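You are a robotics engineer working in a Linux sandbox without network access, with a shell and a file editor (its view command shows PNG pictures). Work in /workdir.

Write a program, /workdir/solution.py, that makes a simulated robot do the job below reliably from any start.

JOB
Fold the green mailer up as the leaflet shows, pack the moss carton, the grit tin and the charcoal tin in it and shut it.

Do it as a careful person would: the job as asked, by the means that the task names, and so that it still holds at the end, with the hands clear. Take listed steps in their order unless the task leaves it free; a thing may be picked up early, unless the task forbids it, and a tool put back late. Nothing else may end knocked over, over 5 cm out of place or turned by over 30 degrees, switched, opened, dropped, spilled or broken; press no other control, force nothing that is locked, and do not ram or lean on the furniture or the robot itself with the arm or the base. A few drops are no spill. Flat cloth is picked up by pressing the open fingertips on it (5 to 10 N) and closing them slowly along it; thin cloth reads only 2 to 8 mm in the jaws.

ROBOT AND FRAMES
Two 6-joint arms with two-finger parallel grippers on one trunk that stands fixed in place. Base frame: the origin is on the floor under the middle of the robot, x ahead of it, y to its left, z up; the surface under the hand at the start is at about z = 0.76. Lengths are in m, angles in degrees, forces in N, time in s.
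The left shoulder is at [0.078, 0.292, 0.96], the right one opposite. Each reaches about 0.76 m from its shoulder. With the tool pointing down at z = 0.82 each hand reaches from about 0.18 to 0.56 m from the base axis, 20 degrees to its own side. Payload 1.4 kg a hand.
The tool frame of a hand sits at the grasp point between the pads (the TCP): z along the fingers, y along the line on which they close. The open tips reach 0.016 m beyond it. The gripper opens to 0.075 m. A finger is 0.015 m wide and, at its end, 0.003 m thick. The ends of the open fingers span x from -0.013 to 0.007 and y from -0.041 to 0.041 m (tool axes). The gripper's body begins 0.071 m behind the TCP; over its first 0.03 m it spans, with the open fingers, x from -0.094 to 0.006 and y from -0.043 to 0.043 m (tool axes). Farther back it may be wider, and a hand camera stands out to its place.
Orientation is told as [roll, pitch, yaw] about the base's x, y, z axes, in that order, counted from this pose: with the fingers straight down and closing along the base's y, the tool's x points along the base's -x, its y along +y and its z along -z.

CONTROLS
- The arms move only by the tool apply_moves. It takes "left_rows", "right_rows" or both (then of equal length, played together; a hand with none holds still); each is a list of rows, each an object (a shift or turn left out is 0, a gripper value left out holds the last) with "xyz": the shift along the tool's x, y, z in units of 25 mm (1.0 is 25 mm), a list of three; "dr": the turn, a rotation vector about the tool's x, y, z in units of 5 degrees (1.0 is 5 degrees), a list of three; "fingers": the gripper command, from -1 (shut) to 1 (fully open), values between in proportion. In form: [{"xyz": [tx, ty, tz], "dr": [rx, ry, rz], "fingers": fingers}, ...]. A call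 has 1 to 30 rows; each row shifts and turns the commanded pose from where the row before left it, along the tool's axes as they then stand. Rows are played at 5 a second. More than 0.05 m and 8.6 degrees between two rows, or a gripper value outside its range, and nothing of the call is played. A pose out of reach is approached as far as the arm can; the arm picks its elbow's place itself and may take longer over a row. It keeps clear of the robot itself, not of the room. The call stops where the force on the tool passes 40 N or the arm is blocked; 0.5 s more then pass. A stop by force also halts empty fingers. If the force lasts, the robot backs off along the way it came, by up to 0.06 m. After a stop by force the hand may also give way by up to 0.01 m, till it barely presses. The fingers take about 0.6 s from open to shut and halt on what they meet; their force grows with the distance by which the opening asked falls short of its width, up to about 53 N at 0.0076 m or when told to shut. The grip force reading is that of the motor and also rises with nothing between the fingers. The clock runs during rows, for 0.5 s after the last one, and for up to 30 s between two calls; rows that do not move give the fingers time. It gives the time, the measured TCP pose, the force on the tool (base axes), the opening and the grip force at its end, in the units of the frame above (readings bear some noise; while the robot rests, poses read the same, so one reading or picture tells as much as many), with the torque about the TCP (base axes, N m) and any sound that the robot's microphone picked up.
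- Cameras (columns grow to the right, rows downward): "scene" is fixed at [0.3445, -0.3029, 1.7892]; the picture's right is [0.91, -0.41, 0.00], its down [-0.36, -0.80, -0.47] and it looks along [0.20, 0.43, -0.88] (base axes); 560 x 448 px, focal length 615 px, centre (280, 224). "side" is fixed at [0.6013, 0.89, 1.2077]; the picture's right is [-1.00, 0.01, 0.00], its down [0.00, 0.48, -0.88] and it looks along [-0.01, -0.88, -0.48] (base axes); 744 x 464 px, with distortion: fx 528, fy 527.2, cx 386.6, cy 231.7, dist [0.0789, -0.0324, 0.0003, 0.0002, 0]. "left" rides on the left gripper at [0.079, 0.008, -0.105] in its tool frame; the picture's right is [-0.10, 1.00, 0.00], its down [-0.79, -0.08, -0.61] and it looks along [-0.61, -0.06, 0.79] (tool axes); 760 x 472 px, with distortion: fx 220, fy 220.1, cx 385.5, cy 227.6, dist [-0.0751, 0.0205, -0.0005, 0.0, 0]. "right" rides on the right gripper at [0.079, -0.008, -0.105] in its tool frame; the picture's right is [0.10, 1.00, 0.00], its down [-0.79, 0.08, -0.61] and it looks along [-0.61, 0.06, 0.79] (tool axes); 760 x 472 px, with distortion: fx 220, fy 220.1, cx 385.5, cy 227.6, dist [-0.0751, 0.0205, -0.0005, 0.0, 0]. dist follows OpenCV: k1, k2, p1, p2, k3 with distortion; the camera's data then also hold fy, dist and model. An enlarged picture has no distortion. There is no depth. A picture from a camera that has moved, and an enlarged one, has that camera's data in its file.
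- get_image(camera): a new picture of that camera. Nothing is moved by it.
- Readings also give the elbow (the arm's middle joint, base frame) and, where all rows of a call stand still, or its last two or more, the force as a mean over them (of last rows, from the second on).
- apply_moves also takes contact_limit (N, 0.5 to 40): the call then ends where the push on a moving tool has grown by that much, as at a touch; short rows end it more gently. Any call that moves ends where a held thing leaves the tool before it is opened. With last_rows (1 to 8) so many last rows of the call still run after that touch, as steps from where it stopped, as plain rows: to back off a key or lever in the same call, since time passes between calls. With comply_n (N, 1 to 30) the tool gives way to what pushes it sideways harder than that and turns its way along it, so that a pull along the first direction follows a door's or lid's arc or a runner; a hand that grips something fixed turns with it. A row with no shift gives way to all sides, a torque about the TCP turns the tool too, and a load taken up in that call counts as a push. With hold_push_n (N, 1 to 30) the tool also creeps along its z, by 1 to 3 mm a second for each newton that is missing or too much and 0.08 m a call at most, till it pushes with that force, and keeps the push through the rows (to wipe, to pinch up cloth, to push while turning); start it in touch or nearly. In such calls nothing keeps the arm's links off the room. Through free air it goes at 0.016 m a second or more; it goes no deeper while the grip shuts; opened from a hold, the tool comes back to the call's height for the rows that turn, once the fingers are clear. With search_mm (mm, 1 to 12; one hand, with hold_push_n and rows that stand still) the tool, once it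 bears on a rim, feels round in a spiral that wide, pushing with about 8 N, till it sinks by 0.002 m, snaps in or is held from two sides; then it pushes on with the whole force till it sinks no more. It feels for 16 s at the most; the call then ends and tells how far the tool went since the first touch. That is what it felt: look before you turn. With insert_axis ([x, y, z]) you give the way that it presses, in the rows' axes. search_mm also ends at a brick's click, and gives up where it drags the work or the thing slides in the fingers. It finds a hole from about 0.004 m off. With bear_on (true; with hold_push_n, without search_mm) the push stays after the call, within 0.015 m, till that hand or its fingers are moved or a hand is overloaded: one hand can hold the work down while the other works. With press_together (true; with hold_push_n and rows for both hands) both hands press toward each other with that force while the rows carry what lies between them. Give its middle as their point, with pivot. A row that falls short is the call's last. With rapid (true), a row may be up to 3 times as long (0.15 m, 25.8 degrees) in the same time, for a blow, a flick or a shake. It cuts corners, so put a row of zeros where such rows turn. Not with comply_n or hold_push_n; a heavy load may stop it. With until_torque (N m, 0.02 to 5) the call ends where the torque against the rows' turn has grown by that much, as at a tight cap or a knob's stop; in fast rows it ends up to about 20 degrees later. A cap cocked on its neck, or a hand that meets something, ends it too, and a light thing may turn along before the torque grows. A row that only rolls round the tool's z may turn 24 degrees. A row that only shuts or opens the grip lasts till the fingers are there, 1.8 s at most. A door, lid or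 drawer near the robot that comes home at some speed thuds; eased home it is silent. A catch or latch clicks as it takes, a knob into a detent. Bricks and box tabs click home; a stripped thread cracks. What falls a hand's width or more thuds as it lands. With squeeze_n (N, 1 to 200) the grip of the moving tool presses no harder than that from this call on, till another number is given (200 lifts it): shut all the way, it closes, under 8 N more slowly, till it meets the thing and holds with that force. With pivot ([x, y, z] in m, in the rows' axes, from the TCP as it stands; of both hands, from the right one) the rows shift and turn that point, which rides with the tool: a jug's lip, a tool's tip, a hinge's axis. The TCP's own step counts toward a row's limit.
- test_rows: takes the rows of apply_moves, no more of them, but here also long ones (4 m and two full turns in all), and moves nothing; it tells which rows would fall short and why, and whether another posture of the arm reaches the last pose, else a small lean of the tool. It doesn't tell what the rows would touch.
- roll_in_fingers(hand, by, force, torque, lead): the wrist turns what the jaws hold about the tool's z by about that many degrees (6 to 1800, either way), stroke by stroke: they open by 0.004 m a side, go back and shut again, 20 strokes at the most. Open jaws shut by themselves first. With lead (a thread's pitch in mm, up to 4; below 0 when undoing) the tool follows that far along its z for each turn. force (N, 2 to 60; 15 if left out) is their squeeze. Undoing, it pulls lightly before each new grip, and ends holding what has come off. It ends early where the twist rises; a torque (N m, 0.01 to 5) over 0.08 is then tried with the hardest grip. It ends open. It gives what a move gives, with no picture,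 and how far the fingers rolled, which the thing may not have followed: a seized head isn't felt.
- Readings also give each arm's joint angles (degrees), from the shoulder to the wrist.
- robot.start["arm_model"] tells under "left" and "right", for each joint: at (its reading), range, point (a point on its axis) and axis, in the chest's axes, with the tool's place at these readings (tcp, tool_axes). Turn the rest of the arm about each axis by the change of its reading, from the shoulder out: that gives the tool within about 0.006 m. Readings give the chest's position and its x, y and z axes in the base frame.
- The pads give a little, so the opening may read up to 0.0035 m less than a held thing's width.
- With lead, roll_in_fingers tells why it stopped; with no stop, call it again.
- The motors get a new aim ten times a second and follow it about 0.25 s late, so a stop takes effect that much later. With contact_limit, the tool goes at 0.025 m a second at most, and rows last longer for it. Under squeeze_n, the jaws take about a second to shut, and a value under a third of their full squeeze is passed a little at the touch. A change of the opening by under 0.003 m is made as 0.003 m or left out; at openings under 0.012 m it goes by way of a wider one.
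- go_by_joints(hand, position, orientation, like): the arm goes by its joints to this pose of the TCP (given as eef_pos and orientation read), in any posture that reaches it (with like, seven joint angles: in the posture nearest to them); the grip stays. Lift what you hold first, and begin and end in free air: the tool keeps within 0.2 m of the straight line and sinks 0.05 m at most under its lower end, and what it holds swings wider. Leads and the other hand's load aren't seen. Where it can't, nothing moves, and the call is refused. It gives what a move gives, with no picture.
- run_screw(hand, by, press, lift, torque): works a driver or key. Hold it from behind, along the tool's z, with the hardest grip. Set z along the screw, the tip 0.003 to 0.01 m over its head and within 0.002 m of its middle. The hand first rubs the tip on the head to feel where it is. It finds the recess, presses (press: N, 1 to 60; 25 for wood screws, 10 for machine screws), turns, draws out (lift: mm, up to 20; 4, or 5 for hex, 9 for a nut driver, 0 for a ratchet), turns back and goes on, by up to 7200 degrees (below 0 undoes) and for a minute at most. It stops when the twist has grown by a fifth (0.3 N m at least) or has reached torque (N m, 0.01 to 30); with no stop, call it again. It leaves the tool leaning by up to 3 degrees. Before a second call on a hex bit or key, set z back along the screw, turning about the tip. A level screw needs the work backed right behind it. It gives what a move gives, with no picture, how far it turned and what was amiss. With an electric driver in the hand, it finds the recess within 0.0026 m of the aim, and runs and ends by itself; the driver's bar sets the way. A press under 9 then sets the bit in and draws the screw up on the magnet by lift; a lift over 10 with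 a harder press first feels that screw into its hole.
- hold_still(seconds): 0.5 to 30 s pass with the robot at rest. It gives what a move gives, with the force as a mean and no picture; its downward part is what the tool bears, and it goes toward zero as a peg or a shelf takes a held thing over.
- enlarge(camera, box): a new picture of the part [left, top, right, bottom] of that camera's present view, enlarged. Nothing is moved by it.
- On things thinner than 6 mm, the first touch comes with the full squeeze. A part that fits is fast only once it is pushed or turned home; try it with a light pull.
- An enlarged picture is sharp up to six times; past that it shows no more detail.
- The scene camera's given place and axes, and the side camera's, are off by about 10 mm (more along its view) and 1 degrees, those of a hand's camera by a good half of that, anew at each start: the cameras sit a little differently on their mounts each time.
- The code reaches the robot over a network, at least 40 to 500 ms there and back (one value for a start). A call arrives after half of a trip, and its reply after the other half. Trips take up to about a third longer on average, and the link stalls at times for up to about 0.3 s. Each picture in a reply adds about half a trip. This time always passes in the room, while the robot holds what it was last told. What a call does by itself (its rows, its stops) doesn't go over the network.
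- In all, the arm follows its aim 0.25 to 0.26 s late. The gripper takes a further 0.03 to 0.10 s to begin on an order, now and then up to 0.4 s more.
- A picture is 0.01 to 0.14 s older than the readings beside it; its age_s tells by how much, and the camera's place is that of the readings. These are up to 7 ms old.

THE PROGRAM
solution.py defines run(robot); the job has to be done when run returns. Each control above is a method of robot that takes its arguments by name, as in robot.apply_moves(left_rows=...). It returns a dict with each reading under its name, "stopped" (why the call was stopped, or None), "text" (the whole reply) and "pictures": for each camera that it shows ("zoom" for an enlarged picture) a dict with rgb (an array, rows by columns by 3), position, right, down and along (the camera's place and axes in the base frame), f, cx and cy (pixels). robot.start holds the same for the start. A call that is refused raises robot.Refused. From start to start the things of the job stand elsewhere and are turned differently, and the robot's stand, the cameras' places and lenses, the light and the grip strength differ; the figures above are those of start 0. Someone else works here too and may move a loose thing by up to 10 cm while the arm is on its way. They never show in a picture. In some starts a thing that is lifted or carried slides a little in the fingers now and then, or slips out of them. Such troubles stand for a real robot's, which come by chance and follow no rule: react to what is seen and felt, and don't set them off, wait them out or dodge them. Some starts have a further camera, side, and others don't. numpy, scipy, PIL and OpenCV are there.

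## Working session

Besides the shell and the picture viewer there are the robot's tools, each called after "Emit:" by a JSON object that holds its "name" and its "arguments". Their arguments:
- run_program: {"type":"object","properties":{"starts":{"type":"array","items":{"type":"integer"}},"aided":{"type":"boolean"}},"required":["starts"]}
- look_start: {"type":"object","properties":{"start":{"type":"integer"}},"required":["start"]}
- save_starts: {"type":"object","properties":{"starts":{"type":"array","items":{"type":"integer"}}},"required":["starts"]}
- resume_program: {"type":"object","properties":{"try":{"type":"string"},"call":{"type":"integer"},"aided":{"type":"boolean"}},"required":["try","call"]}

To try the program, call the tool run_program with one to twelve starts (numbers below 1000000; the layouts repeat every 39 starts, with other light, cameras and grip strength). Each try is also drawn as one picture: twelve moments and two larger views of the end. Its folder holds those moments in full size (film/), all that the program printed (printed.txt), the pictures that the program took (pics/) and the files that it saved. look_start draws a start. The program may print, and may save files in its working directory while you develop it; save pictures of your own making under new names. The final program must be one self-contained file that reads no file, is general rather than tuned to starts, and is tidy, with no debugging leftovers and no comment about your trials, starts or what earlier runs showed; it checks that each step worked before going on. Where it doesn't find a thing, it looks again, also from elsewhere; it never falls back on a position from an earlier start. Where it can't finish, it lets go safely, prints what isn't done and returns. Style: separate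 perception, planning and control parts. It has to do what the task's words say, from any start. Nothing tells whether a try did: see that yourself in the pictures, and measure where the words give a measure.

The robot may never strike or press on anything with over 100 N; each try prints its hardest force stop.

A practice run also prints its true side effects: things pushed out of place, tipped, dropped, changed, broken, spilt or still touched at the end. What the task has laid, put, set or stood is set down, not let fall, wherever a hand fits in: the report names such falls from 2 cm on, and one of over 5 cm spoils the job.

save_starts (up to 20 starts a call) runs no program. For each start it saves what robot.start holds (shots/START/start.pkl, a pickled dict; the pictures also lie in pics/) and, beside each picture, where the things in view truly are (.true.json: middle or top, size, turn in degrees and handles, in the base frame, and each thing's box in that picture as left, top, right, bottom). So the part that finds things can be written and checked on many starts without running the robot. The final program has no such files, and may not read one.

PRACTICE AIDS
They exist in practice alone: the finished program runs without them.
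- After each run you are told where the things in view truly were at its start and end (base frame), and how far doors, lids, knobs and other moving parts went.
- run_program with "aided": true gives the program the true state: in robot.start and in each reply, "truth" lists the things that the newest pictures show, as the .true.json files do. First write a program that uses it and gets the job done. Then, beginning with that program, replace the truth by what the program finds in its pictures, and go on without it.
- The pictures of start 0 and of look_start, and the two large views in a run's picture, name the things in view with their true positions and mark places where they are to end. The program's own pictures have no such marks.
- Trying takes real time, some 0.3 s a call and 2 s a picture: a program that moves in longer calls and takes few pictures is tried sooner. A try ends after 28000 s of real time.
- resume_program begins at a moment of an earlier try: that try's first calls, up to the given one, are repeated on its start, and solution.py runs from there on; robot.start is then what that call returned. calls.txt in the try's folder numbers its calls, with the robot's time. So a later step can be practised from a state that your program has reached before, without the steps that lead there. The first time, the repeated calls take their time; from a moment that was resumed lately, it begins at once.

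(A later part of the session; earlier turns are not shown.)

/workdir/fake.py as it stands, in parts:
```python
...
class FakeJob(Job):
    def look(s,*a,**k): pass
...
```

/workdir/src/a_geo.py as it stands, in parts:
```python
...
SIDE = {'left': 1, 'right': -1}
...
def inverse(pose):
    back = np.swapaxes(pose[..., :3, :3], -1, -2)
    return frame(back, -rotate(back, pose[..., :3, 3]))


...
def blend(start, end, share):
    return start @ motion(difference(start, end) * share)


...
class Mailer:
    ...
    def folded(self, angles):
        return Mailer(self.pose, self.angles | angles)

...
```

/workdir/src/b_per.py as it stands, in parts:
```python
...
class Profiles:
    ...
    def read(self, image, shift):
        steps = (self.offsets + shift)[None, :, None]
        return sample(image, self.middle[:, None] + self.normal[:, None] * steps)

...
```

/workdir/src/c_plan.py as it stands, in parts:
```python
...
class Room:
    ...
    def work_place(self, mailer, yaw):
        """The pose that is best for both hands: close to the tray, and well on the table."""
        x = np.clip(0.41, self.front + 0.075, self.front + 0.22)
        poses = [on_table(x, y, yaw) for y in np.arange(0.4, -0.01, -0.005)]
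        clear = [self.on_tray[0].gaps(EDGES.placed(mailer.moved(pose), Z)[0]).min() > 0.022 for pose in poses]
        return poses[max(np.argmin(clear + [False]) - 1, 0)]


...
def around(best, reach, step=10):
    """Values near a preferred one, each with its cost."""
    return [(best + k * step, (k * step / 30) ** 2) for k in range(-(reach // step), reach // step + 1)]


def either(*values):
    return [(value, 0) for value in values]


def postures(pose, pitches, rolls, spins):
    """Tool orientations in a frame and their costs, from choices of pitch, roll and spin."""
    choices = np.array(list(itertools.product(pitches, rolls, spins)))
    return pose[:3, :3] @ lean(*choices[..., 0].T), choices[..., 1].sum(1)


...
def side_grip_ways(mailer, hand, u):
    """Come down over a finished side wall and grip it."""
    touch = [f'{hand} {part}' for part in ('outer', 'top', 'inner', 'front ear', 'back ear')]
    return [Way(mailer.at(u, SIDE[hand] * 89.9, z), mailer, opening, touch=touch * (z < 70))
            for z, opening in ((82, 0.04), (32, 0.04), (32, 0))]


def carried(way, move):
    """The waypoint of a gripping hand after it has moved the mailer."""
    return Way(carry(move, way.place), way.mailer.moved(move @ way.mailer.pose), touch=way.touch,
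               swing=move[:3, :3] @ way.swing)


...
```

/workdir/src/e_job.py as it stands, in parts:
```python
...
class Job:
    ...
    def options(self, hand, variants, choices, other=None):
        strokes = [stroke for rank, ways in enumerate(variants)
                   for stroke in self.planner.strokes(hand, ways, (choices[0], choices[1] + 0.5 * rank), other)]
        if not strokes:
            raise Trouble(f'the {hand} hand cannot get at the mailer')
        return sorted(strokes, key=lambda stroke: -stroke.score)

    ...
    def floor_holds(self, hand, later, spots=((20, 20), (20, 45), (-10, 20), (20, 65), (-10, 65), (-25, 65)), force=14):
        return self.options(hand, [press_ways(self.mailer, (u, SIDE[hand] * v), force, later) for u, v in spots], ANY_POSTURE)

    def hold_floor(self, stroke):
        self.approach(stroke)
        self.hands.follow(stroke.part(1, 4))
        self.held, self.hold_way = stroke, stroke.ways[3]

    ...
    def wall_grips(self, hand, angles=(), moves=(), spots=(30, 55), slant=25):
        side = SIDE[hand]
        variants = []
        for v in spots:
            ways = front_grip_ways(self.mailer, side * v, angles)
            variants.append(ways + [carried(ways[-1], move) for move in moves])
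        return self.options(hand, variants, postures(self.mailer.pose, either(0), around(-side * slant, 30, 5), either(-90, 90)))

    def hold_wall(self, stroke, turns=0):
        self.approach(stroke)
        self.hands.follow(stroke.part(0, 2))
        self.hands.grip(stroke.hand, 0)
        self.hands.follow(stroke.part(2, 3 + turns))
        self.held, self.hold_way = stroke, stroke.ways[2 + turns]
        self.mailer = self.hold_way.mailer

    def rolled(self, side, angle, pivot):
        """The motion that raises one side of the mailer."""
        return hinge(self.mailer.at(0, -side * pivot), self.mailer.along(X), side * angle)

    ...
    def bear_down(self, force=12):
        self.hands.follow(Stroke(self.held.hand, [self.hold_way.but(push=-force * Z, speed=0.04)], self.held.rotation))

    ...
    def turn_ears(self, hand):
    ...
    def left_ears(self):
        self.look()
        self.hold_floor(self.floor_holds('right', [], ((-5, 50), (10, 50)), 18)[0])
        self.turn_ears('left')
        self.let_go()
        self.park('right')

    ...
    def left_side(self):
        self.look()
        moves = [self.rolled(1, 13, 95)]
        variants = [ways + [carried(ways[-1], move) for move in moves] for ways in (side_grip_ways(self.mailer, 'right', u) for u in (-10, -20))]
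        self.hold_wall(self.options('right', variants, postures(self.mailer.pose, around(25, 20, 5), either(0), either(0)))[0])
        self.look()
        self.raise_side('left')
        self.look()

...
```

```bash
cd /workdir; cat src/b_per.py; cat dev.py; cat fake.py; cat mk; cat pr; cat fall; cat load.py
```

```text
# ======================================================================================
# Perception
# ======================================================================================

def sample(image, pixels):
    """Bilinear samples at a two-dimensional array of pixels."""
    pixels = pixels.astype(np.float32)
    return cv2.remap(image, pixels[..., 0], pixels[..., 1], cv2.INTER_LINEAR,
                     borderMode=cv2.BORDER_REPLICATE)


class View:
    """A picture with its camera's pose, and the spheres of the arms that may hide things in it."""

    def __init__(self, picture):
        self.rgb = cv2.GaussianBlur(picture['rgb'].astype(np.float32), (0, 0), 0.7)
        self.focal = np.array([picture['f'], picture.get('fy', picture['f'])])
        self.centre = np.array([picture['cx'], picture['cy']]) - 0.5
        self.lens = np.asarray(picture.get('dist', np.zeros(5)), float)
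        left, _, right = np.linalg.svd(np.stack([picture[k] for k in ('right', 'down', 'along')], 1))
        self.pose = frame(left @ right, picture['position'])
        self.blockers = np.zeros((0, 3)), np.zeros(0)
        red, green, blue = np.moveaxis(self.rgb, 2, 0)
        self.excess = green - red
        self.greenness = np.log((green + 8) / (red + 8))
        self.light = np.log(self.rgb.max(2) + 60)

    def pixels(self, points, pose=None):
        pose = self.pose if pose is None else pose
        local = (points - pose[:3, 3]) @ pose[:3, :3]
        ray = np.clip(local[..., :2] / np.maximum(local[..., 2:], 1e-3), -4, 4)
        x, y, square = ray[..., :1], ray[..., 1:], (ray ** 2).sum(-1, keepdims=True)
        k1, k2, p1, p2, k3 = self.lens
        skew = np.concatenate([2 * p1 * x * y + p2 * (square + 2 * x * x),
                               2 * p2 * x * y + p1 * (square + 2 * y * y)], -1)
        bent = ray * (1 + square * (k1 + square * (k2 + square * k3))) + skew
        return bent * self.focal + self.centre

    def framed(self, pixels, border=4):
        size = np.array(self.rgb.shape[1::-1])
        return ((pixels > border) & (pixels < size - 1 - border)).all(-1)

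    def sees(self, points, pose=None):
        """Which points lie in the picture with no arm in front of them."""
        pose = self.pose if pose is None else pose
        rays = points - pose[:3, 3]
        centres, radii = self.blockers[0] - pose[:3, 3], self.blockers[1]
        along = unit(rays) @ centres.T
        beside = np.sqrt(np.maximum((centres ** 2).sum(1) - along ** 2, 0))
        hidden = (beside < radii + 0.004) & (along > 0.045) & (along < norm(rays)[..., None])
        return self.framed(self.pixels(points, pose)) & ~hidden.any(-1)

    def from_above(self, xs, ys, height=TABLE):
        """The picture laid on a level plane (rows along x), and where that is in the picture."""
        grid = np.stack([*np.meshgrid(xs, ys, indexing='ij'), np.full((len(xs), len(ys)), height)], -1)
        pixels = self.pixels(grid)
        return sample(self.rgb, pixels), self.framed(pixels, 1)


def seek_steps(strength, offsets, radius):
    """The offset and strength of the likeliest step on each of several profiles."""
    peaks = (strength >= np.roll(strength, 1, 1)) & (strength >= np.roll(strength, -1, 1))
    peaks[:, [0, -1]] = False
    score = peaks * strength * np.exp(-(offsets / radius) ** 2)
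    rows, best = np.arange(len(score)), np.clip(score.argmax(1), 1, len(offsets) - 2)
    before, at, after = (strength[rows, best + k] for k in (-1, 0, 1))
    fine = np.clip((before - after) / (2 * (before - 2 * at + after) - 1e-9), -1, 1)
    return offsets[best] + fine * (offsets[1] - offsets[0]), np.where(score.max(1) > 0, at, 0)


class Profiles:
    """Lines across edges in a picture, running from the inside out."""

    def __init__(self, view, pose, points, tangents, outward, radius):
        self.middle = view.pixels(points, pose)
        along = unit(view.pixels(points + 1e-3 * tangents, pose) - self.middle)
        out = view.pixels(points + 1e-3 * outward, pose) - self.middle
        normal = along[:, ::-1] * [-1, 1]
        self.normal = normal * np.where((normal * out).sum(1) < 0, -1, 1)[:, None]
        self.offsets = np.arange(-radius - 1, radius + 1.1, 0.5)
        self.radius = radius

    def read(self, image, shift):
        steps = (self.offsets + shift)[None, :, None]
        return sample(image, self.middle[:, None] + self.normal[:, None] * steps)

    def fall(self, image):
        return self.read(image, -1) - self.read(image, 1)

    def best(self, strength):
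        """Pixels of the likeliest steps, and their strength."""
        offset, height = seek_steps(strength, self.offsets, self.radius)
        return self.middle + self.normal * offset[:, None], height


def align(match, spread, radii, start=None):
    """Fit parameters with Gaussian priors to edges that are sought ever closer to the model.

    match(x, radius) finds the edges and returns a function that gives the model's distances
    from them in pixels. Returns the parameters, their information matrix and the distances.
    """
    spread = np.asarray(spread, float)
    x = np.zeros(len(spread)) if start is None else start
    for radius in radii:
        distances = match(x, radius)
        misses = distances(x)
        slopes = np.stack([distances(x + step) - misses for step in np.diag(spread * 1e-3)], 1) * 1e3
        scale, change = max(0.8, radius / 5), np.zeros(len(x))
        for _ in range(8):
            weights = 1 / (1 + ((misses + slopes @ change) / scale) ** 2) / (2 * scale) ** 2
            information = slopes.T @ (slopes * weights[:, None]) + np.eye(len(x))
            change = -np.linalg.solve(information, slopes.T @ (weights * misses) + x / spread)
        x = x + change * spread
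    return x, information / np.outer(spread, spread), distances(x)


class Edges:
    """Points along the outlines of the mailer's panels, as they lie in the blank."""

    def __init__(self, spacing=0.006):
        rows = []
        for index, (name, panel) in enumerate(PANELS.items()):
            for start, end, normal in zip(panel.outline, np.roll(panel.outline, -1, 0), panel.normals):
                count = max(1, round(norm(end - start) / spacing))
                for share in (np.arange(count) + 0.5) / count:
                    point = start + (end - start) * share
                    notch = name == 'front' and abs(point[1]) < 0.014 and point[0] < -0.1
                    tab = abs(point[1]) > 0.225 and 0.015 < abs(point[0]) < 0.044
                    joined = any(other.outside(point + 0.0006 * normal) < 0 for other in PANELS.values())
                    if not (notch or tab):
                        rows.append((index, joined, *point, *normal))
        for u, side, (v, way) in itertools.product((-36, -29.5, -23, 23, 29.5, 36), (1, -1),
                                                   ((84.3, 1), (88.9, -1))):
            rows.append((0, False, *mm(u, side * v, 0), 0, side * way, 0))
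        rows = np.array(rows, float)
        self.panel, self.cut = rows[:, 0].astype(int), rows[:, 1] == 0
        self.points, self.normals = rows[:, 2:5], rows[:, 5:]

    def placed(self, mailer, eye):
        """Places, tangents and outward normals on the faces that are turned to the eye."""
        frames = np.array(list(mailer.frames.values()))[self.panel]
        points, faces = carry(frames, self.points), frames[:, :3, 2]
        normals = rotate(frames, self.normals)
        lift = np.sign(((eye - points) * faces).sum(1))[:, None] * faces * CARD / 2
        return points + lift, np.cross(faces, normals), normals


EDGES = Edges()


def card_border(view, profiles):
    """Where green card gives way to something else."""
    inside, beyond = profiles.read(view.greenness, -2.5), profiles.read(view.greenness, 1)
    fits = (inside > 0.2) & (beyond < 0.25)
    if profiles.radius > 6:
        fits &= profiles.read(view.greenness, 5) < 0.15
    pixels, strength = profiles.best(profiles.fall(view.excess) * fits)
    return pixels, (strength > 8) & view.framed(pixels)


def camera_from_blank(view, blank, spread, radii=(36, 24, 14, 8, 5, 3, 3)):
    """The camera's pose that a picture of the flat blank gives, its information and the fit."""
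    points, tangents, normals = (a[EDGES.cut] for a in EDGES.placed(blank, view.pose[:3, 3]))

    def match(x, radius):
        pose = view.pose @ motion(x)
        profiles = Profiles(view, pose, points, tangents, normals, radius)
        pixels, found = card_border(view, profiles)
        found &= view.sees(points, pose)
        return lambda y: ((view.pixels(points[found], view.pose @ motion(y)) - pixels[found])
                          * profiles.normal[found]).sum(1)

    x, information, misses = align(match, spread, radii)
    pose = view.pose @ motion(x)
    return pose, information, (abs(misses) < 1.2).sum() / max(60, view.sees(points, pose).sum())


def green_from_above(view, xs, ys):
    """A map of the table: 1 where it is green, -1 where it is wood, 0 where that is not seen."""
    rgb, framed = view.from_above(xs, ys)
    greenness = np.log((rgb[..., 1] + 8) / (rgb[..., 0] + 8))
    green = (greenness > 0.22) & (rgb[..., 1] > rgb[..., 2])
    return (framed * (1.0 * green - (greenness < -0.15))).astype(np.float32)


def find_blank(views):
    """The flat blank's rough pose by its outline, and the share of it that is seen as green."""
    cell, half = 0.005, 62
    xs, ys = np.arange(-0.15, 1.0, cell), np.arange(-0.55, 0.8, cell)
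    table = np.clip(sum(green_from_above(view, xs, ys) for view in views), -1, 1)
    best = (-np.inf, None)
    for yaw in range(-180, 180, 3):
        shape = np.zeros((2 * half + 1,) * 2, np.uint8)
        for panel in PANELS.values():
            corners = rotate(turn(Z, yaw), panel.outline)[:, 1::-1] / cell + half
            cv2.fillConvexPoly(shape, np.round(corners * 16).astype(np.int32), 1, shift=4)
        template = 2.0 * shape - cv2.dilate(shape, np.ones((7, 7), np.uint8))
        scores = cv2.matchTemplate(table, template.astype(np.float32), cv2.TM_CCORR)
        i, j = np.unravel_index(scores.argmax(), scores.shape)
        best = max(best, (scores[i, j] / shape.sum(), (xs[i + half], ys[j + half], yaw)))
    return Mailer(on_table(*best[1])), best[0]


def finger_edges(opening):
    """Points, tangents and outward normals along the fingers' outline as the hand camera sees it."""
    corners = mm([8.8, 18.45, -45], [8.3, 6.4, -15.5], [7.8, 1.8, 12.1], [5.7, 0, 14.4],
                 [-6, 0, 14.4], [-29.2, 0, -17])
    rows = []
    for side in (1, -1):
        line = (corners + [0, opening / 2, 0]) * [1, side, 1]
        for i, (count, out) in enumerate(((12, side * Y), (10, side * Y), (2, Z + X), (4, -side * Y),
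                                          (8, -side * Y))):
            rows += [(*(line[i] + (line[i + 1] - line[i]) * k / (count + 1)),
                      *unit(line[i + 1] - line[i]), *out) for k in range(1, count + 1)]
    return np.split(np.array(rows), 3, 1)


MOUNT_SPREAD = np.r_[[0.006] * 3, [0.7] * 3]


def mount_from_fingers(views, seat):
    """The hand camera's shift from its nominal seat, by the open fingers in its pictures."""
    points, tangents, normals = finger_edges(WIDE)

    def match(x, radius):
        found = []
        for view in views:
            profiles = Profiles(view, seat @ motion(x), points, tangents, normals, radius)
            dark = profiles.read(view.light, -2) < np.log(60 + 85)
            pixels, strength = profiles.best(-profiles.fall(view.light) * dark)
            found.append((pixels, profiles.normal * (strength > 0.1)[:, None]))
        return lambda y: np.concatenate([
            ((views[0].pixels(points, seat @ motion(y)) - pixels) * normal).sum(1)
            for pixels, normal in found])

    x, information, _ = align(match, MOUNT_SPREAD, (20, 14, 9, 6, 4, 3, 2))
    return x, information / len(views)


def whitener(information, repeatability):
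    return np.linalg.cholesky(np.linalg.inv(np.linalg.inv(information) + np.diag(repeatability) ** 2)).T


def calibrate(arms, sightings, mounts, seats, blank):
    """Set the arms' joint offsets, base and camera mount, and return the blank's pose.

    A sighting is (hand, tool pose as read, camera pose as seen against the blank, information).
    """
    spread = np.r_[[2.5] * 6, [0.007] * 3, [0.4] * 3, MOUNT_SPREAD]
    spread = np.r_[spread, spread, 0.05, 0.05, 10]
    weights = [whitener(s[3], [0.0007] * 3 + [0.15] * 3) for s in sightings]
    mount_weights = {h: whitener(m[1], [0.0005] * 3 + [0.1] * 3) for h, m in mounts.items()}

    def adopt(x):
        for hand, part in zip(arms, x[:36].reshape(2, 18)):
            foot = frame(place=arms[hand].pivots[0])
            arms[hand].offsets = part[:6]
            arms[hand].base = foot @ motion(part[6:12]) @ inverse(foot)
            arms[hand].mount = seats[hand] @ motion(part[12:])
        return blank.pose @ frame(turn(Z, x[38]), [x[36], x[37], 0])

    def misses(scaled):
        x = scaled * spread
        shift = adopt(x) @ inverse(blank.pose)
        rows = [scaled]
        for hand, part in zip(arms, x[:36].reshape(2, 18)):
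            rows.append(mount_weights[hand] @ (part[12:] - mounts[hand][0]))
            mine = [i for i, sighting in enumerate(sightings) if sighting[0] == hand]
            cameras = arms[hand].true_pose(np.array([sightings[i][1] for i in mine])) @ arms[hand].mount
            rows += [weights[i] @ difference(shift @ sightings[i][2], camera)
                     for i, camera in zip(mine, cameras)]
        return np.concatenate(rows)

    fit = least_squares(misses, np.zeros(len(spread)), loss='soft_l1', f_scale=2, max_nfev=25)
    return Mailer(adopt(fit.x * spread)), np.sqrt(np.mean(fit.fun ** 2))


def chroma(rgb):
    logs = np.log(rgb + 8)
    return np.stack([logs[..., 1] - logs[..., 0], logs[..., 2] - logs[..., 1]], -1)


def find_table(view):
    """The x of the table's front edge and the y of its left edge."""
    cell = 0.004
    xs, ys = np.arange(0.08, 0.75, cell), np.arange(-0.65, 0.85, cell)
    rgb, framed = view.from_above(xs, ys)
    colour, light = chroma(rgb), np.log(rgb[..., 0] + 8)
    warm = framed & (colour[..., 0] < -0.15) & (xs[:, None] > 0.4) & (abs(ys - 0.1) < 0.35)
    wood = (norm(colour - np.median(colour[warm], 0)) < 0.12) & (light > np.median(light[warm]) - 0.9)

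    def border(axis, way):
        """Where wood ends in a marked step, going one way along an axis."""
        inner, outer = (np.roll(light, k * way, axis) for k in (2, -2))
        ends = ~np.roll(wood, -2 * way, axis) | (abs(inner - outer) > 0.25)
        return np.roll(wood, 2 * way, axis) & np.roll(framed, -3 * way, axis) & ends

    def middle_of_peak(scores, places, low, high):
        scores = np.convolve(scores, np.ones(4), 'same')
        return places[np.argmax(scores * (places > low) * (places < high))]

    front = middle_of_peak(border(0, -1)[:, abs(ys - 0.1) < 0.45].sum(1), xs, 0.1, 0.45)
    rows = xs > front + 0.02
    sides = border(1, 1)[rows].sum(0) + np.roll(border(1, -1)[rows].sum(0), round(TABLE_WIDTH / cell))
    return front, middle_of_peak(sides, ys, 0.35, 0.75)


# ---- dev hooks ----
import pickle,io,base64,zlib,traceback,time
np.set_printoptions(suppress=True,linewidth=220,precision=1)
_log=open('log.txt','a')
def log(*a): print(*a,file=_log,flush=True)
SHORT={'front wall':'front','back wall':'back','lid':'lid','tuck flap':'tuck'}
for _h in SIDE:
    for _a,_b in (('front ear',)*2,('back ear',)*2,('outer wall','outer'),('wall top','top'),('inner wall','inner'),('lid wing','wing')): SHORT[f'{_h} {_a}']=f'{_h} {_b}'
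def ab(n): return ''.join(w[0] for w in n.split()) if ' ' in n else n[:2].upper()
def show(A): return ' '.join('%s=%.0f'%(ab(n),a) for n,a in A.items() if abs(a)>=1.5)
class Spy:
    def __init__(s,r,n=0): s.r=r; s.n=n; s.start=r.start; s.Refused=r.Refused; s.truth={}; s.t=0; s.pic=None; s.note(r.start)
    def note(s,x):
        for t in x.get('truth',[]): s.truth[t['name']]=t
        s.t=x.get('time_s',s.t)
        if x.get('pictures'): s.pic=list(x['pictures'].values())[0]
    def __getattr__(s,name):
        def f(**k):
            x=getattr(s.r,name)(**k); s.n+=1; s.note(x)
            if name=='apply_moves':
                for l in x['text'].split('\n'):
                    if not l.startswith(('left_','right_','time_s','chest','left joints','right joints')): log('   TXT',s.n,l[:200])
            return x
        return f
class Pk(pickle.Pickler):
    def persistent_id(s,o):
        if isinstance(o,Spy): return '@robot'
        if isinstance(o,type) and globals().get(o.__name__) is o: return o.__name__
class Un(pickle.Unpickler):
    def persistent_load(s,p): return s.robot if p=='@robot' else globals()[p]
_follow=Hands.follow
def follow(s,*st,**k):
    try: _follow(s,*st,**k)
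    finally:
        if VERBOSE:
            for x in st:
                w=x.ways[-1]; B=inverse(w.mailer.pose)
                log('   %d %s'%(s.robot.n,x.hand[0]),np.round(carry(B,w.place)*1000),'err',rotate(B,s.tip(x.hand,w.point)-carry(x.poses[-1],w.point))*1000,'P',rotate(B,s.force(x.hand,w.point)),'op %.1f'%(1000*s.width(x.hand)))
Hands.follow=follow
class DevJob(Job):
    def true_mailer(s):
        R=s.hands.robot; t=R.truth.get('green mailer')
        pose=s.gauge@on_table(*t['centre'][:2],t['yaw']+90) if t else s.mailer.pose
        A={SHORT[n[13:]]:t['now'] for n,t in R.truth.items() if n[13:] in SHORT and 'now' in t}
        return Mailer(pose,s.mailer.angles|A),[ab(n) for n in s.mailer.angles if n not in A],t
    def survey(s):
        R=s.hands.robot; Job.survey(s); t=R.truth['green mailer']
        s.gauge=s.mailer.pose@inverse(on_table(*t['centre'][:2],t['yaw']+90))
        a,b=(np.array(R.truth[n]['centre'][:2]) for n in('grit tin','charcoal tin')); r=s.planner.room
        s.planner.room=Room(*find_table(s.hands.view('scene')),s.gauge@on_table(*(a+b)/2,np.degrees(np.arctan2(*(b-a)[::-1]))))
        log('misfit %.2f'%s.misfit,'gauge',difference(on_table(*t['centre'][:2],t['yaw']+90),s.mailer.pose)*[1e3,1e3,1e3,1,1,1],'table %.3f %.3f'%(s.planner.room.front,s.planner.room.left))
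    def look(s,*a,**k):
        R=s.hands.robot; R.truth={}; V={}
        c=View(s.scene_pic).pixels(s.mailer.at(40,0,60)); x,y=np.clip(c,[110,88],[450,360]).astype(int).tolist()
        for n,box in (('scene',[x-110,y-88,x+110,y+88]),('left',None),('right',None)):
            v=s.hands.view(n,box); V[n]=(R.pic,v.pose,v.blockers)
        m,missing,t=s.true_mailer()
        for n in [n for n in m.angles if abs(m.angles[n])>8 or abs(s.mailer.angles[n])>8]:
            if ab(n) in missing:
                x,y=np.clip(View(s.scene_pic).pixels(carry(m.frames[n],PANELS[n].outline.mean(0))),[30,24],[530,424]).astype(int).tolist()
                s.hands.view('scene',[x-30,y-24,x+30,y+24]); m,missing,t=s.true_mailer()
        pickle.dump(dict(call=R.n,views=V,truth=(m.pose,m.angles),expected=(s.mailer.pose,s.mailer.angles),missing=missing,raw=R.truth),open('looks.pkl','ab'))
        log('%d %.0fs LOOK'%(R.n,R.t),np.round(m.pose[:2,3]*1000),'%.0f'%yaw_of(m.pose),'tilt',t and t['tilt'],show(m.angles),'?'+','.join(missing) if missing else '')
        s.mailer=m
def run(robot):
    spy=Spy(robot)
    if CHECK:
        u=Un(io.BytesIO(zlib.decompress(base64.b64decode(CHECK)))); u.robot=spy; job,done,spy.n=u.load(); steps=DevJob.STEPS[DevJob.STEPS.index(done)+1:]
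    else: job=DevJob(spy); steps=DevJob.STEPS; job.scene_pic=robot.start['pictures']['scene']
    for name in steps:
        log('==',name,spy.n,'%.0fs'%spy.t)
        try: getattr(job,name)()
        except Exception as e:
            log('FAILED',repr(e),[f.name for f in traceback.extract_tb(e.__traceback__)][1:] if isinstance(e,Trouble) else traceback.format_exc()[-600:])
            job.look(); break
        job.hands.reading={k:v for k,v in job.hands.reading.items() if k not in('pictures','truth')}
        with open(f'ck_{name}_{spy.n}.pkl','wb') as f: Pk(f).dump((job,name,spy.n))
        if name==LAST: break
def peek(s,tag,hand,point=TIP,B=None):
    R=s.hands.robot; R.truth={}; c=View(s.scene_pic).pixels(s.mailer.at(0,SIDE[hand]*80,30)); x,y=np.clip(c,[70,56],[490,392]).astype(int).tolist()
    s.hands.view('scene',[x-70,y-56,x+70,y+56]); s.hands.view(hand); m,_,t=s.true_mailer(); I=inverse(B if B is not None else s.mailer.pose); r=s.hands.reading
    log(R.n,tag,'tip',carry(I,s.hands.tip(hand,point))*1000,'P',rotate(I,s.hands.force(hand,point)),'op %.1f g %.1f'%(r[hand+'_opening']*1000,r[hand+'_gripper_force']),'box',(I@m.pose)[:2,3]*1000,'%.0f'%yaw_of(I@m.pose),show({n:a for n,a in m.angles.items() if ab(n) not in _ and not n.startswith(OTHER[hand])}))
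    return m
# offline kinematic stand-in: python3 fake.py START [first step]
import sys,pickle,time,traceback
exec(''.join(open(f'src/{f}.py').read() for f in ('a_geo','b_per','c_plan','d_ctl','e_job')))
from scipy.spatial.transform import Rotation as Rot
np.set_printoptions(suppress=True,linewidth=200,precision=1)
L=pickle.load(open('layouts.pkl','rb')); V='-v' in sys.argv
def angles_of(R,m):
    R=m.pose[:3,:3].T@R@Arm.DOWN; a=Rot.from_matrix(R).as_euler('YXZ',degrees=True); return np.round([-a[0],a[1],a[2]]).astype(int).tolist()
class FakeHands(Hands):
    t=0
    def put(s,h,T,op):
        e=Rot.from_matrix(T[:3,:3]@Arm.DOWN).as_euler('xyz',degrees=True); s.reading=dict(s.reading); s.reading.update({h+'_orientation':e,h+'_eef_pos':T[:3,3],h+'_opening':op})
    def play(s,steps,rest=2,**o):
        s.t+=.2*(max(map(len,steps.values()))+rest)+.8
        for h,a in steps.items():
            for q,op in a:
                T=s.arms[h].forward(q); d=difference(s.aim[h],T); assert norm(d[:3])<.05 and norm(d[3:])<8.6,d
                s.aim[h]=T; s.opening[h]=op
            s.put(h,T,op)
    def follow(s,*st,**k):
        Hands.follow(s,*st,**k)
        for x in st: a=s.arms[x.hand]; q=a.joints_at(x.poses[-1]); s.put(x.hand,a.forward(q-a.SAG*sum(a.torques(q,-x.ways[-1].push))),x.ways[-1].opening)
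class FakeJob(Job):
    def look(s,*a,**k): pass
    def survey(s):
        for h in SIDE: s.park(h)
        s.mailer=Mailer(s.lay['blank']); s.planner.room=Room(s.lay['front'],s.lay['left'],s.lay['tray'])
    def approach(s,st):
        if V: print('    ',st.hand[0],np.round(carry(inverse(s.mailer.pose),st.ways[1].place)*1000),angles_of(st.rotation,s.mailer),'m %.1f'%(st.margin*1000))
        if V and st.margin<.003: print('        ',explain(s.planner,st.hand,st.ways,(st.rotation[None],0),s.hands.balls(OTHER[st.hand])))
        s.worst=min(s.worst,st.margin); Job.approach(s,st)
def explain(p,hand,ways,choices,other=None):
    arm=p.arms[hand]; R=choices[0]; T={}
    for i,w in enumerate(ways):
        P=w.poses(R); q=arm.joints_at(P); T[i,'reach']=np.minimum(arm.leeway(arm.motor_aim(P,w.push,w.point)),arm.leeway(q))/1000-.005
        q=np.nan_to_num(q); c,r=arm.balls(q,w.opening); need=r+p.keep
        for n,b in zip(['table','beam','bench','rtab','leaf','tray'],[p.room.table]+p.room.around+p.room.on_tray):
            T[i,n]=(b.gaps(c)-need)[:,FINGERS if 'table' in w.touch and n in('table','tray') else 0:].min(1)
        for n,f in w.mailer.frames.items():
            l=(c-f[:3,3])@f[:3,:3]; g=np.hypot(np.maximum(PANELS[n].outside(l),0),l[...,2])-CARD/2-need
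            if n not in w.touch: T[i,n+'/f']=g[:,:FINGERS].min(1)
            T[i,n]=g[:,FINGERS:].min(1)
        if other is not None: T[i,'arm']=sphere_gaps(c,r,*other)-p.APART
    K=list(T); M=np.array([T[k] for k in K]); b=M.min(0).argmax()
    return 'best %s: '%angles_of(R[b],ways[0].mailer)+' '.join('%d:%s=%.0f'%(*K[i],M[i,b]*1000) for i in np.argsort(M[:,b])[:6])
_st=Planner.strokes; CALLS=[]
def strokes(p,*a):
    CALLS.append(a); return _st(p,*a)
Planner.strokes=strokes
class R:
    def hold_still(s,seconds): j.hands.t+=seconds; return j.hands.reading
def peek(*a): pass
for st in map(int,sys.argv[1].split(',')):
    r=R(); r.start=pickle.load(open(f'shots/{st}/start.pkl','rb')); j=FakeJob(r); j.hands.__class__=FakeHands; j.lay=L[st]; out=[]
    for name in j.STEPS:
        t=time.time(); j.worst=.099
        if V: print(name)
        try: getattr(j,name)()
        except Trouble as e:
            out.append(f'{name} FAILED {e} @{[f.lineno and f.name for f in traceback.extract_tb(sys.exc_info()[2])][1:]}')
            if V or '-e' in sys.argv:
                for a in CALLS[-int(sys.argv[-1]) if sys.argv[-1].isdigit() else -2:]: print('  !',a[0],explain(j.planner,*a))
            break
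        out.append('%s %.0f/%.0fs'%(name,j.worst*1000,time.time()-t))
    print(st,np.round(j.mailer.pose[:2,3]*1000),'%.0fs'%j.hands.t,' '.join(out),flush=True)
#!/usr/bin/env python3
# ./mk LAST [run-prefix done-step] [-q]   (dev build)   |   ./mk final
import sys,glob,base64,zlib,os
a=[x for x in sys.argv[1:] if x!='-q']; s=''.join(open(f).read() for f in sorted(glob.glob('src/*.py')))
if a[0]!='final':
    ck=''
    if len(a)>2:
        f=glob.glob(f'runs/{a[1]}*/ck_{a[2]}_[0-9]*.pkl')[0]; ck=base64.b64encode(zlib.compress(open(f,'rb').read())).decode(); print(f)
    s+=f'\nLAST={a[0]!r}\nVERBOSE={"-q" not in sys.argv}\nCHECK={ck!r}\n'+open('dev.py').read()+(open('exp.py').read() if os.path.exists('exp.py') else '')
compile(s,'solution.py','exec'); open('solution.py','w').write(s)
#!/bin/bash
d=$(ls -d runs/${1}* | tail -1); echo $d; cat $d/log.txt $d/printed.txt | grep -v "stops so far" | tr -s ' ' | cut -c1-260
#!/bin/bash
export OMP_NUM_THREADS=1
(python3 fake.py 0,2,4,6,8,10,12,14,16,18,20,22,24 "$@" > f1.txt & python3 fake.py 1,3,5,7,9,11,13,15,17,19,21,23 "$@" > f2.txt; wait); cat f1.txt f2.txt | sed 's/survey [0-9/s]* //; s/\/[0-9]*s//g; s/\([a-z]\)[a-z]*_\([a-z]\)[a-z]* \(-\?[0-9]\)/\1\2\3/g' | cut -c1-250
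# offline: from load import *; job=load('019_start9','lay_out')
import sys,pickle,glob,io,os
_src=''.join(open(f).read() for f in sorted(glob.glob('/workdir/src/*.py')))
LAST='';VERBOSE=False;CHECK=''
exec(_src+open('/workdir/dev.py').read().replace("open('log.txt','a')","sys.stdout"))
class _R:
    start={}; Refused=Exception
def load(run,step):
    f=glob.glob(f'/workdir/runs/{run}*/ck_{step}_[0-9]*.pkl')[0]; u=Un(open(f,'rb')); u.robot=Spy(_R()); return u.load()[0]
```

```bash
cd /workdir; export OMP_NUM_THREADS=1; python3 - <<'E'
import re
s=open('fake.py').read()
s=s.replace("""    def look(s,*a,**k): pass
""","""    def look(s,*a,**k):
        for h in SIDE:
            if s.hands.opening[h]==.05 and getattr(s,'rolling',None)==h: s.mailer=s.mailer.folded({f'{h} {p}':90 for p in('outer','top','inner')})
    def roll_over(s,h): s.rolling=h; Job.roll_over(s,h); s.rolling=None
""")
open('fake.py','w').write(s)
E
time python3 fake.py 22 -v
```

```text
survey
lay_out
     l [ 0. -0.  8.] [0, 0, 4] m 20.7
raise_front
     l [-51.  28.   8.] [3, 0, -90] m 13.4
     r [12. -0.  8.] [-8, 29, 6] m 14.2
     l [-130.   50.    2.] [25, -15, 90] m 4.1
set_out
     r [-67. -30.  36.] [0, 25, 90] m 18.3
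raise_back
     r [-63. -30.  37.] [0, 25, 90] m 18.3
     l [240.  50.   9.] [15, -58, -20] m 1.8
         best [22, -68, -12]: 1:leaf=2 0:left wing/f=3 1:left wing=4 1:table=6 0:table=6 0:leaf=7
     r [ 20. -45.   8.] [40, 5, -14] m 9.9
overbend
     r [ -15. -150.    8.] [10, 30, 0] m 4.9
     l [193.  62. 123.] [10, -52, -10] m 3.9
     l [-67.  25.  52.] [13, 8, -103] m 1.0
         best [13, 8, -103]: 6:front/f=1 4:front/f=1 7:front/f=1 5:front/f=1 6:lid=5 6:tuck=7
left_ears
     r [ 10. -50.   8.] [37, 18, 12] m -5.1
         best [37, 18, 12]: 0:right wing=-5 0:lid=-5 2:front=-4 3:front=-4 1:right wing=-4 1:lid=-4
     l [-57. 128.  27.] [9, -44, 65] m 1.7
         best [9, -44, 65]: 10:left front ear/f=2 7:left front ear/f=2 9:left front ear/f=2 8:left front ear/f=2 7:left inner=6 6:left inner=6
     l [ 57. 128.  25.] [33, -50, 53] m -0.2
         best [33, -50, 53]: 8:left front ear/f=-0 0:bench=-0 9:left wing=0 9:left front ear/f=1 10:left back ear/f=1 10:left front ear/f=1
right_ears
     l [-54.  45.  37.] [0, -32, -90] m 11.9
     r [ -63. -128.   26.] [15, 26, -65] m 1.6
         best [15, 26, -65]: 10:right front ear/f=2 9:right front ear/f=2 7:right front ear/f=2 8:right front ear/f=2 9:front/f=7 9:front=10
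     r [  57. -128.   25.] [33, 44, -65] m 1.6
         best [33, 44, -65]: 10:right back ear/f=2 9:right wing=2 9:right front ear/f=3 8:right front ear/f=3 10:right front ear/f=6 7:right front ear/f=7
right_side
     r [   0. -200.    9.] [20, 50, -30] m 7.0
right_over
     r [ -10. -186.   83.] [35, 5, 0] m 5.4
left_side
     r [-10. -90.  32.] [35, 0, 0] m 8.9
  ! left best [49, -49, -17]: 0:bench=-42 8:left inner=-12 5:left inner=-10 1:table=-8 1:beam=-7 1:left inner=-5
  ! left best [49, -49, -17]: 0:bench=-44 4:left inner=-16 9:left inner=-14 8:left inner=-12 3:left inner=-12 5:left inner=-11
22 [410.  75.] 324s survey 99/0s lay_out 21/1s raise_front 4/3s set_out 18/0s raise_back 2/1s overbend 1/16s left_ears -5/2s right_ears 2/1s right_side 7/1s right_over 5/0s left_side FAILED the left hand cannot get at the mailer @['left_side', 'raise_side', 'choose', 'options']
real	0m26.990s
user	0m26.728s
sys	0m0.234s
```

```bash
cd /workdir; export OMP_NUM_THREADS=1; python3 - <<'E'
s=open('src/e_job.py').read()
s=s.replace("""        self.hold_floor(self.floor_holds('right', [], ((-5, 50), (10, 50)), 18)[0])
        self.turn_ears('left')
""","""        self.hold_wall(self.wall_grips('right', (80,), [], (45, 30), 32)[0], 1)
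        self.bear_down()
        self.look()
        self.turn_ears('left')
""")
s=s.replace("""        moves = [self.rolled(1, 13, 95)]
        variants = [ways + [carried(ways[-1], move) for move in moves] for ways in (side_grip_ways(self.mailer, 'right', u) for u in (-10, -20))]
        self.hold_wall(self.options('right', variants, postures(self.mailer.pose, around(25, 20, 5), either(0), either(0)))[0])
""","""        start, goal = self.mailer.pose, self.planner.room.work_place(self.mailer, 0)
        moves = [blend(start, goal, share) @ inverse(start) for share in np.linspace(0.25, 1, 4)]
        moves.append(moves[-1] @ self.rolled(1, 13, 95))
        variants = [ways + [carried(ways[-1], move) for move in moves] for ways in (side_grip_ways(self.mailer, 'right', u) for u in (-10, -20))]
        self.hold_wall(self.options('right', variants, postures(self.mailer.pose, around(25, 20, 5), either(0), either(0)))[0], 4)
""")
open('src/e_job.py','w').write(s)
s=open('src/c_plan.py').read()
s=s.replace("np.arange(0.4, -0.01, -0.005)","np.arange(0.4, -0.06, -0.005)")
open('src/c_plan.py','w').write(s)
E
time python3 fake.py 22 -v | tail -22
```

```text
left_ears
     r [-54. -45.  37.] [0, 32, 90] m 10.6
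     l [-62. 128.  26.] [15, -26, 65] m 1.6
         best [15, -26, 65]: 10:left front ear/f=2 9:left front ear/f=2 8:left front ear/f=2 7:left front ear/f=2 0:beam=5 9:front/f=6
     l [ 57. 128.  25.] [33, -44, 65] m 1.5
         best [33, -44, 65]: 9:left front ear/f=2 10:left back ear/f=2 9:left wing=2 8:left front ear/f=2 10:left front ear/f=5 7:left front ear/f=6
right_ears
     l [-63.  45.  37.] [0, -32, -90] m 11.9
     r [ -63. -128.   26.] [15, 26, -65] m 1.6
         best [15, 26, -65]: 10:right front ear/f=2 9:right front ear/f=2 7:right front ear/f=2 8:right front ear/f=2 9:front/f=7 9:front=10
     r [  57. -128.   25.] [33, 44, -65] m 1.6
         best [33, 44, -65]: 10:right back ear/f=2 9:right wing=2 9:right front ear/f=3 8:right front ear/f=3 10:right front ear/f=6 7:right front ear/f=7
right_side
     r [   0. -200.    9.] [20, 50, -30] m 7.0
right_over
     r [ -10. -186.   83.] [35, 5, 0] m 5.4
left_side
     r [-10. -90.  32.] [35, 0, 0] m 8.9
     l [  0. 200.   9.] [20, -50, 30] m 7.0
left_over
     l [-10. 186.  83.] [35, -10, 0] m 5.4
22 [410. -55.] 388s survey 99/0s lay_out 21/1s raise_front 4/2s set_out 18/0s raise_back 2/1s overbend 1/16s left_ears 2/2s right_ears 2/2s right_side 7/1s right_over 5/0s left_side 7/1s left_over 5/0s
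real	0m28.103s
user	0m27.848s
sys	0m0.206s
```

```bash
cd /workdir; ./mk left_over 030_start22 set_out -q
```

```text
runs/030_start22/ck_set_out_69.pkl
```

Emit:
{"name": "resume_program", "arguments": {"try": "030_start22", "call": 69, "aided": true}}

```text
start 22: the program ran to its end; ended at 213 s after 24 calls; force stops 0; side effects: refill right side is still touched; picture: runs/036_start22/film.png
truly, at the start (base frame, m): green mailer middle [0.377, 0.072, 0.721], turned -94.0 degrees; moss carton middle [0.384, -0.323, 0.736], turned 15.0 degrees; green mailer inside top [0.381, 0.072, 0.723], turned -94.0 degrees; grit tin middle [0.359, -0.245, 0.735], turned 23.0 degrees; charcoal tin middle [0.409, -0.401, 0.736], turned 22.0 degrees; green mailer right front ear middle [0.281, -0.036, 0.721], turned to -0.0 degrees (shut 90.0, open 0.0); green mailer front wall middle [0.288, 0.079, 0.721], turned to 0.0 degrees (shut 90.0, open 0.0); goods tray middle [0.384, -0.323, 0.725], turned 18.0 degrees; green mailer right outer wall middle [0.368, -0.054, 0.721], turned to -0.0 degrees (shut 90.0, open 0.0); green mailer right wall top middle [0.365, -0.089, 0.721], turned to 0.0 degrees (shut 90.0, open 0.0); green mailer right inner wall middle [0.362, -0.124, 0.721], turned to 0.0 degrees (shut 90.0, open 0.0); green mailer right back ear middle [0.456, -0.049, 0.721], turned to 0.0 degrees (shut 90.0, open 0.0); green mailer left front ear middle [0.298, 0.193, 0.721], turned to -0.0 degrees (shut 90.0, open 0.0); green mailer back wall middle [0.466, 0.065, 0.721], turned to -0.0 degrees (shut 90.0, open 0.0); green mailer left outer wall middle [0.386, 0.198, 0.721], turned to -0.0 degrees (shut 90.0, open 0.0); green mailer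 left wall top middle [0.389, 0.234, 0.721], turned to 0.0 degrees (shut 90.0, open 0.0)
truly, at the end (base frame, m): green mailer middle [0.408, 0.06, 0.722], turned -80.0 degrees; moss carton middle [0.384, -0.323, 0.736], turned 15.0 degrees; green mailer inside top [0.412, 0.06, 0.723], turned -80.0 degrees; grit tin middle [0.359, -0.245, 0.735], turned 23.0 degrees; green mailer right wall top middle [0.437, -0.1, 0.721], turned to 1.0 degrees (shut 90.0, open 0.0); green mailer right outer wall middle [0.43, -0.064, 0.721], turned to -0.1 degrees (shut 90.0, open 0.0); green mailer right inner wall middle [0.443, -0.134, 0.723], turned to 1.1 degrees (shut 90.0, open 0.0); green mailer right front ear middle [0.364, -0.065, 0.751], turned to -0.0 degrees (shut 90.0, open 0.0); green mailer left lid wing middle [0.556, 0.194, 0.762], turned to 0.1 degrees (shut 90.0, open 0.0); green mailer right back ear middle [0.513, -0.038, 0.733], turned to 1.3 degrees (shut 90.0, open 0.0); green mailer left back ear middle [0.472, 0.188, 0.732], turned to 0.1 degrees (shut 90.0, open 0.0); green mailer lid middle [0.575, 0.09, 0.762], turned to -1.1 degrees (shut 90.0, open 0.0); green mailer front wall middle [0.343, 0.048, 0.752], turned to 73.5 degrees (shut 90.0, open 0.0); green mailer tuck flap middle [0.653, 0.104, 0.789], turned to -0.0 degrees (shut 90.0, open 0.0); green mailer back wall middle [0.494, 0.075, 0.733], turned to 20.1 degrees (shut 90.0, open 0.0); green mailer right lid wing middle [0.594, -0.015, 0.762], turned to 1.2 degrees (shut 90.0, open 0.0)
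truly, parts that move: green mailer right front ear turns from 90 (shut) to 0 (open) degrees: -0 at the start, -0 to 0.1 on the way, -0 at the end; green mailer front wall turns from 90 (shut) to 0 (open) degrees: 0 at the start, 0 to 83.9 on the way, 73.5 at the end; green mailer right outer wall turns from 90 (shut) to 0 (open) degrees: -0 at the start, -0.1 to 2.4 on the way, -0.1 at the end; green mailer right wall top turns from 90 (shut) to 0 (open) degrees: 0 at the start, 0 to 5 on the way, 1 at the end; green mailer right inner wall turns from 90 (shut) to 0 (open) degrees: 0 at the start, 0 to 2.5 on the way, 1.1 at the end; green mailer right back ear turns from 90 (shut) to 0 (open) degrees: 0 at the start, 0 to 1.4 on the way, 1.3 at the end; green mailer left front ear turns from 90 (shut) to 0 (open) degrees: -0 at the start, -0 to -0 on the way, 0 at the end; green mailer back wall turns from 90 (shut) to 0 (open) degrees: -0 at the start, -2.1 to 20.8 on the way, 20.1 at the end
```

```bash
cd /workdir; ./pr
```

```text
runs/036_start22
== raise_back 69 167s
88 206s LOOK [421. 77.] 8 tilt 13 FR=76 BA=21 ?TU,lt,li,ri,rw
== overbend 88 206s
FAILED Trouble('the left hand cannot get at the mailer') ['overbend', 'choose', 'options']
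93 213s LOOK [415. 67.] 10 tilt 0 FR=74 BA=20 ?lfe,lo,lt,li,rw
```

View /workdir/runs/036_start22/film.png

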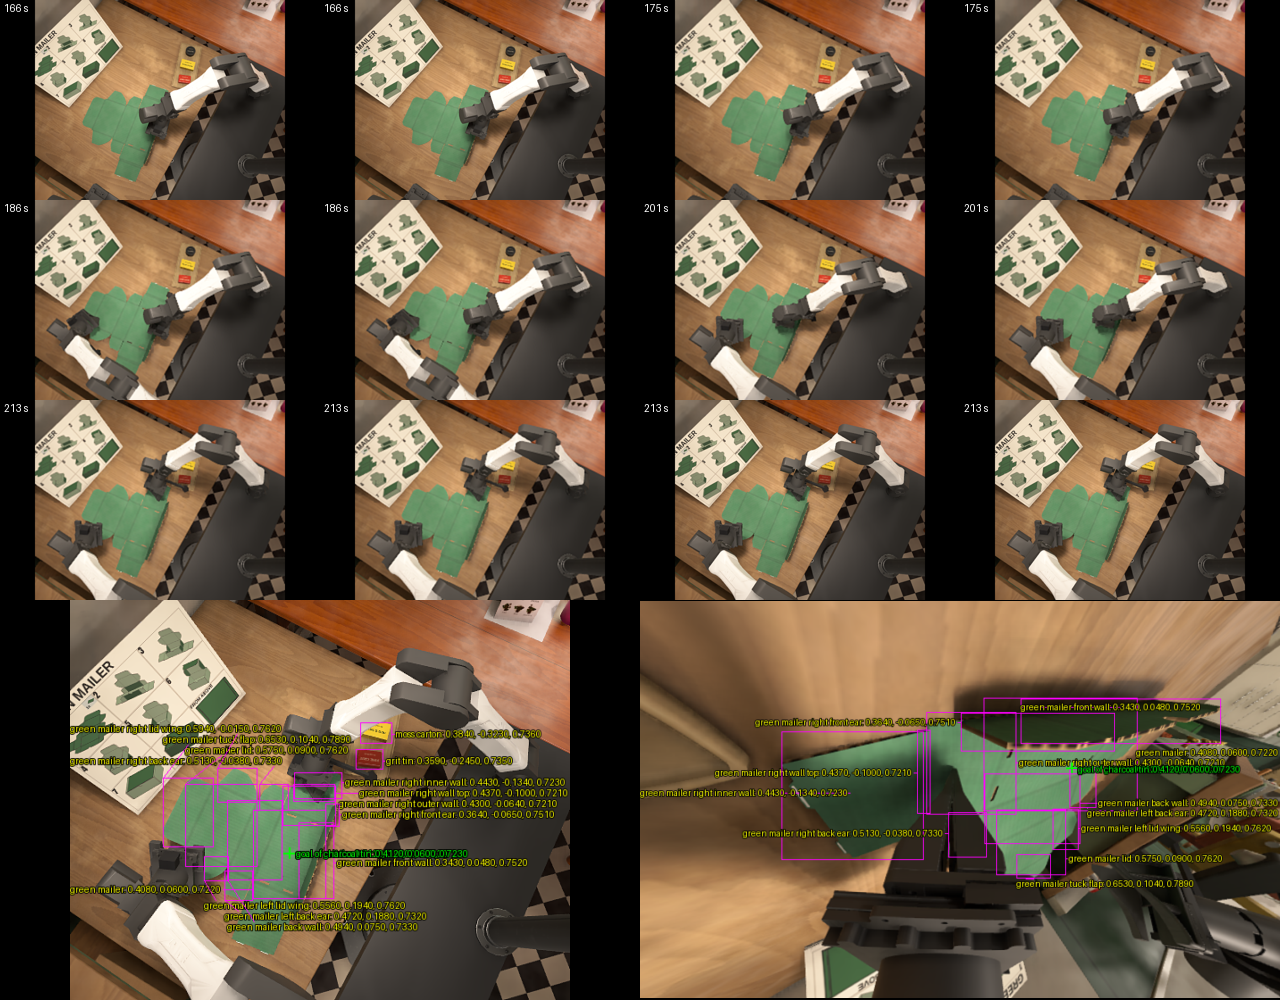

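```bash
cd /workdir; cat runs/036_start22/calls.txt | sed -n 66,100p | cut -c1-200; ls runs/036_start22/film runs/036_start22/pics; ./pr 031 | head -50
```

```text
66 164.1 s get_image
67 164.3 s get_image
68 166.0 s apply_moves
69 167.2 s apply_moves
70 169.9 s apply_moves
71 171.8 s apply_moves
72 173.6 s apply_moves
73 174.8 s apply_moves
74 178.8 s apply_moves
75 180.4 s apply_moves
76 182.3 s apply_moves
77 183.9 s apply_moves
78 185.5 s apply_moves
79 186.7 s apply_moves
80 190.0 s apply_moves
81 194.2 s apply_moves
82 200.9 s apply_moves
83 202.1 s apply_moves
84 204.9 s apply_moves
85 205.7 s apply_moves
86 205.8 s enlarge
87 206.0 s get_image
88 206.2 s get_image
89 209.4 s apply_moves
90 212.7 s apply_moves
91 212.8 s enlarge
92 213.0 s get_image
93 213.2 s get_image
runs/036_start22/film:
00_166s.png
01_166s.png
02_175s.png
03_175s.png
04_186s.png
05_186s.png
06_201s.png
07_201s.png
08_213s.png
09_213s.png
10_213s.png
11_213s.png

runs/036_start22/pics:
115_zoom.json
115_zoom.png
116_left.json
116_left.png
117_right.json
117_right.png
121_zoom.json
121_zoom.png
122_left.json
122_left.png
123_right.json
123_right.png
runs/031_start22
== raise_back 69 167s
 71 r [-60. -30. 37.] err [1.3 1.1 2.7] P [ 0.2 0.6 -1.6] op 32.5
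 73 r [-56. -30. 37.] err [-0.3 2.5 1.5] P [-0.4 -0.8 2.4] op 2.5
 75 r [-56. -30. 38.] err [1. 2.7 1.9] P [ 0.5 0.8 -0.8] op 2.5
 76 l [184. 104. -36.] err [0.6 1.1 3. ] P [-0.2 -0.1 -0.3] op 50.0
79 181s LOOK [415. 83.] 11 tilt 10 FR=90 ro=3 rt=5 ?lo,lt,li,ri,rw
 80 r [-56. -30. 37.] err [ 2.6 -0.8 2.2] P [-0.2 0.2 -0.7] op 2.5
 81 r [-56. -30. 37.] err [ 1.8 -0.3 1.6] P [ 0.1 0.4 -1.5] op 32.5
 82 r [-59. -30. 80.] err [ 0.9 -1.1 -3.7] P [ 0.1 0.3 -0.9] op 32.5
85 186s LOOK [418. 80.] 10 tilt 6 FR=77 BA=2 lw=3 ?lt,li,rbe,ri,rw
 87 r [ 20. -20. 3.] err [ 1.5 -0.6 3.2] P [ 0.1 -0.3 -15.3] op 0.0
 88 l [149. 107. 90.] err [-1. -1. 2.8] P [-0.3 0.6 1.2] op 50.0
 89 r [ 20. -20. 3.] err [ 2.9 -0.5 1.3] P [ 0.1 0.3 -1. ] op 0.0
 90 r [ 20. -20. 23.] err [ 1.2 -1.2 -4.1] P [-0.4 0.2 -0.2] op 0.0
93 203s LOOK [417. 79.] 9 tilt 3 FR=77 BA=4 lw=18 ?LI,TU,li,ri,rw
 95 r [ -15. -145. 3.] err [ 2.3 -1. 0.6] P [ -0.6 -0.2 -15.3] op 0.0
 96 l [-31. 107. 94.] err [-7.6 1.4 -3.9] P [ 0.2 -0. 0.1] op 50.0
 97 l [-31. 107. 94.] err [-9. 1.4 -2.7] P [0.3 0.2 0.3] op 50.0
 99 l [ 89. 149. 125.] err [-1.5 -0. 1.2] P [-0.1 0.3 0.6] op 50.0
102 239s LOOK [417. 79.] 9 tilt 0 FR=77 BA=78 lw=18 ?BA,LI,TU,lw,rw
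 104 r [ -15. -145. 3.] err [ 0.8 0.4 -0.6] P [ 0. -0. 0.2] op 0.0
 105 r [ -15. -145. 23.] err [-0.3 -0.8 -4.2] P [-0.1 -0.1 0.6] op 0.0
== left_ears 105 247s
 107 r [-65. -45. 37.] err [1.4 2. 3. ] P [-0.1 0. 0.2] op 32.0
 109 r [-58. -45. 37.] err [-0.1 1.6 1.9] P [0.1 0. 0.3] op 2.2
 110 r [-58. -45. 37.] err [-0.5 -0.2 -2.5] P [ -0.7 -0.6 -11.1] op 2.2
113 259s LOOK [415. 77.] 9 tilt 0 FR=88 BA=5 lw=18 ?LI,TU,li,lw,rw
 115 l [-24. 72. 36.] err [-4. 2.4 1.9] P [-0.1 -1.5 -0.9] op 0.0
 116 l [-24. 72. 36.] err [-2.5 1.2 2.4] P [-0.2 -1.1 -0.2] op 0.0
 118 l [-31. 121. 36.] err [-1.9 -0.6 -0.6] P [0.4 0.6 1.3] op 0.0
121 271s LOOK [415. 77.] 9 tilt 0 FR=88 BA=5 lfe=66 lw=18 ?LI,TU,lw,rbe,rw
FAILED Trouble('the left hand cannot get at the mailer') ['left_ears', 'turn_ears', 'choose', 'options']
124 271s LOOK [415. 77.] 9 tilt 0 FR=88 BA=5 lfe=66 lw=18 ?LI,TU,lw,rbe,rw
```

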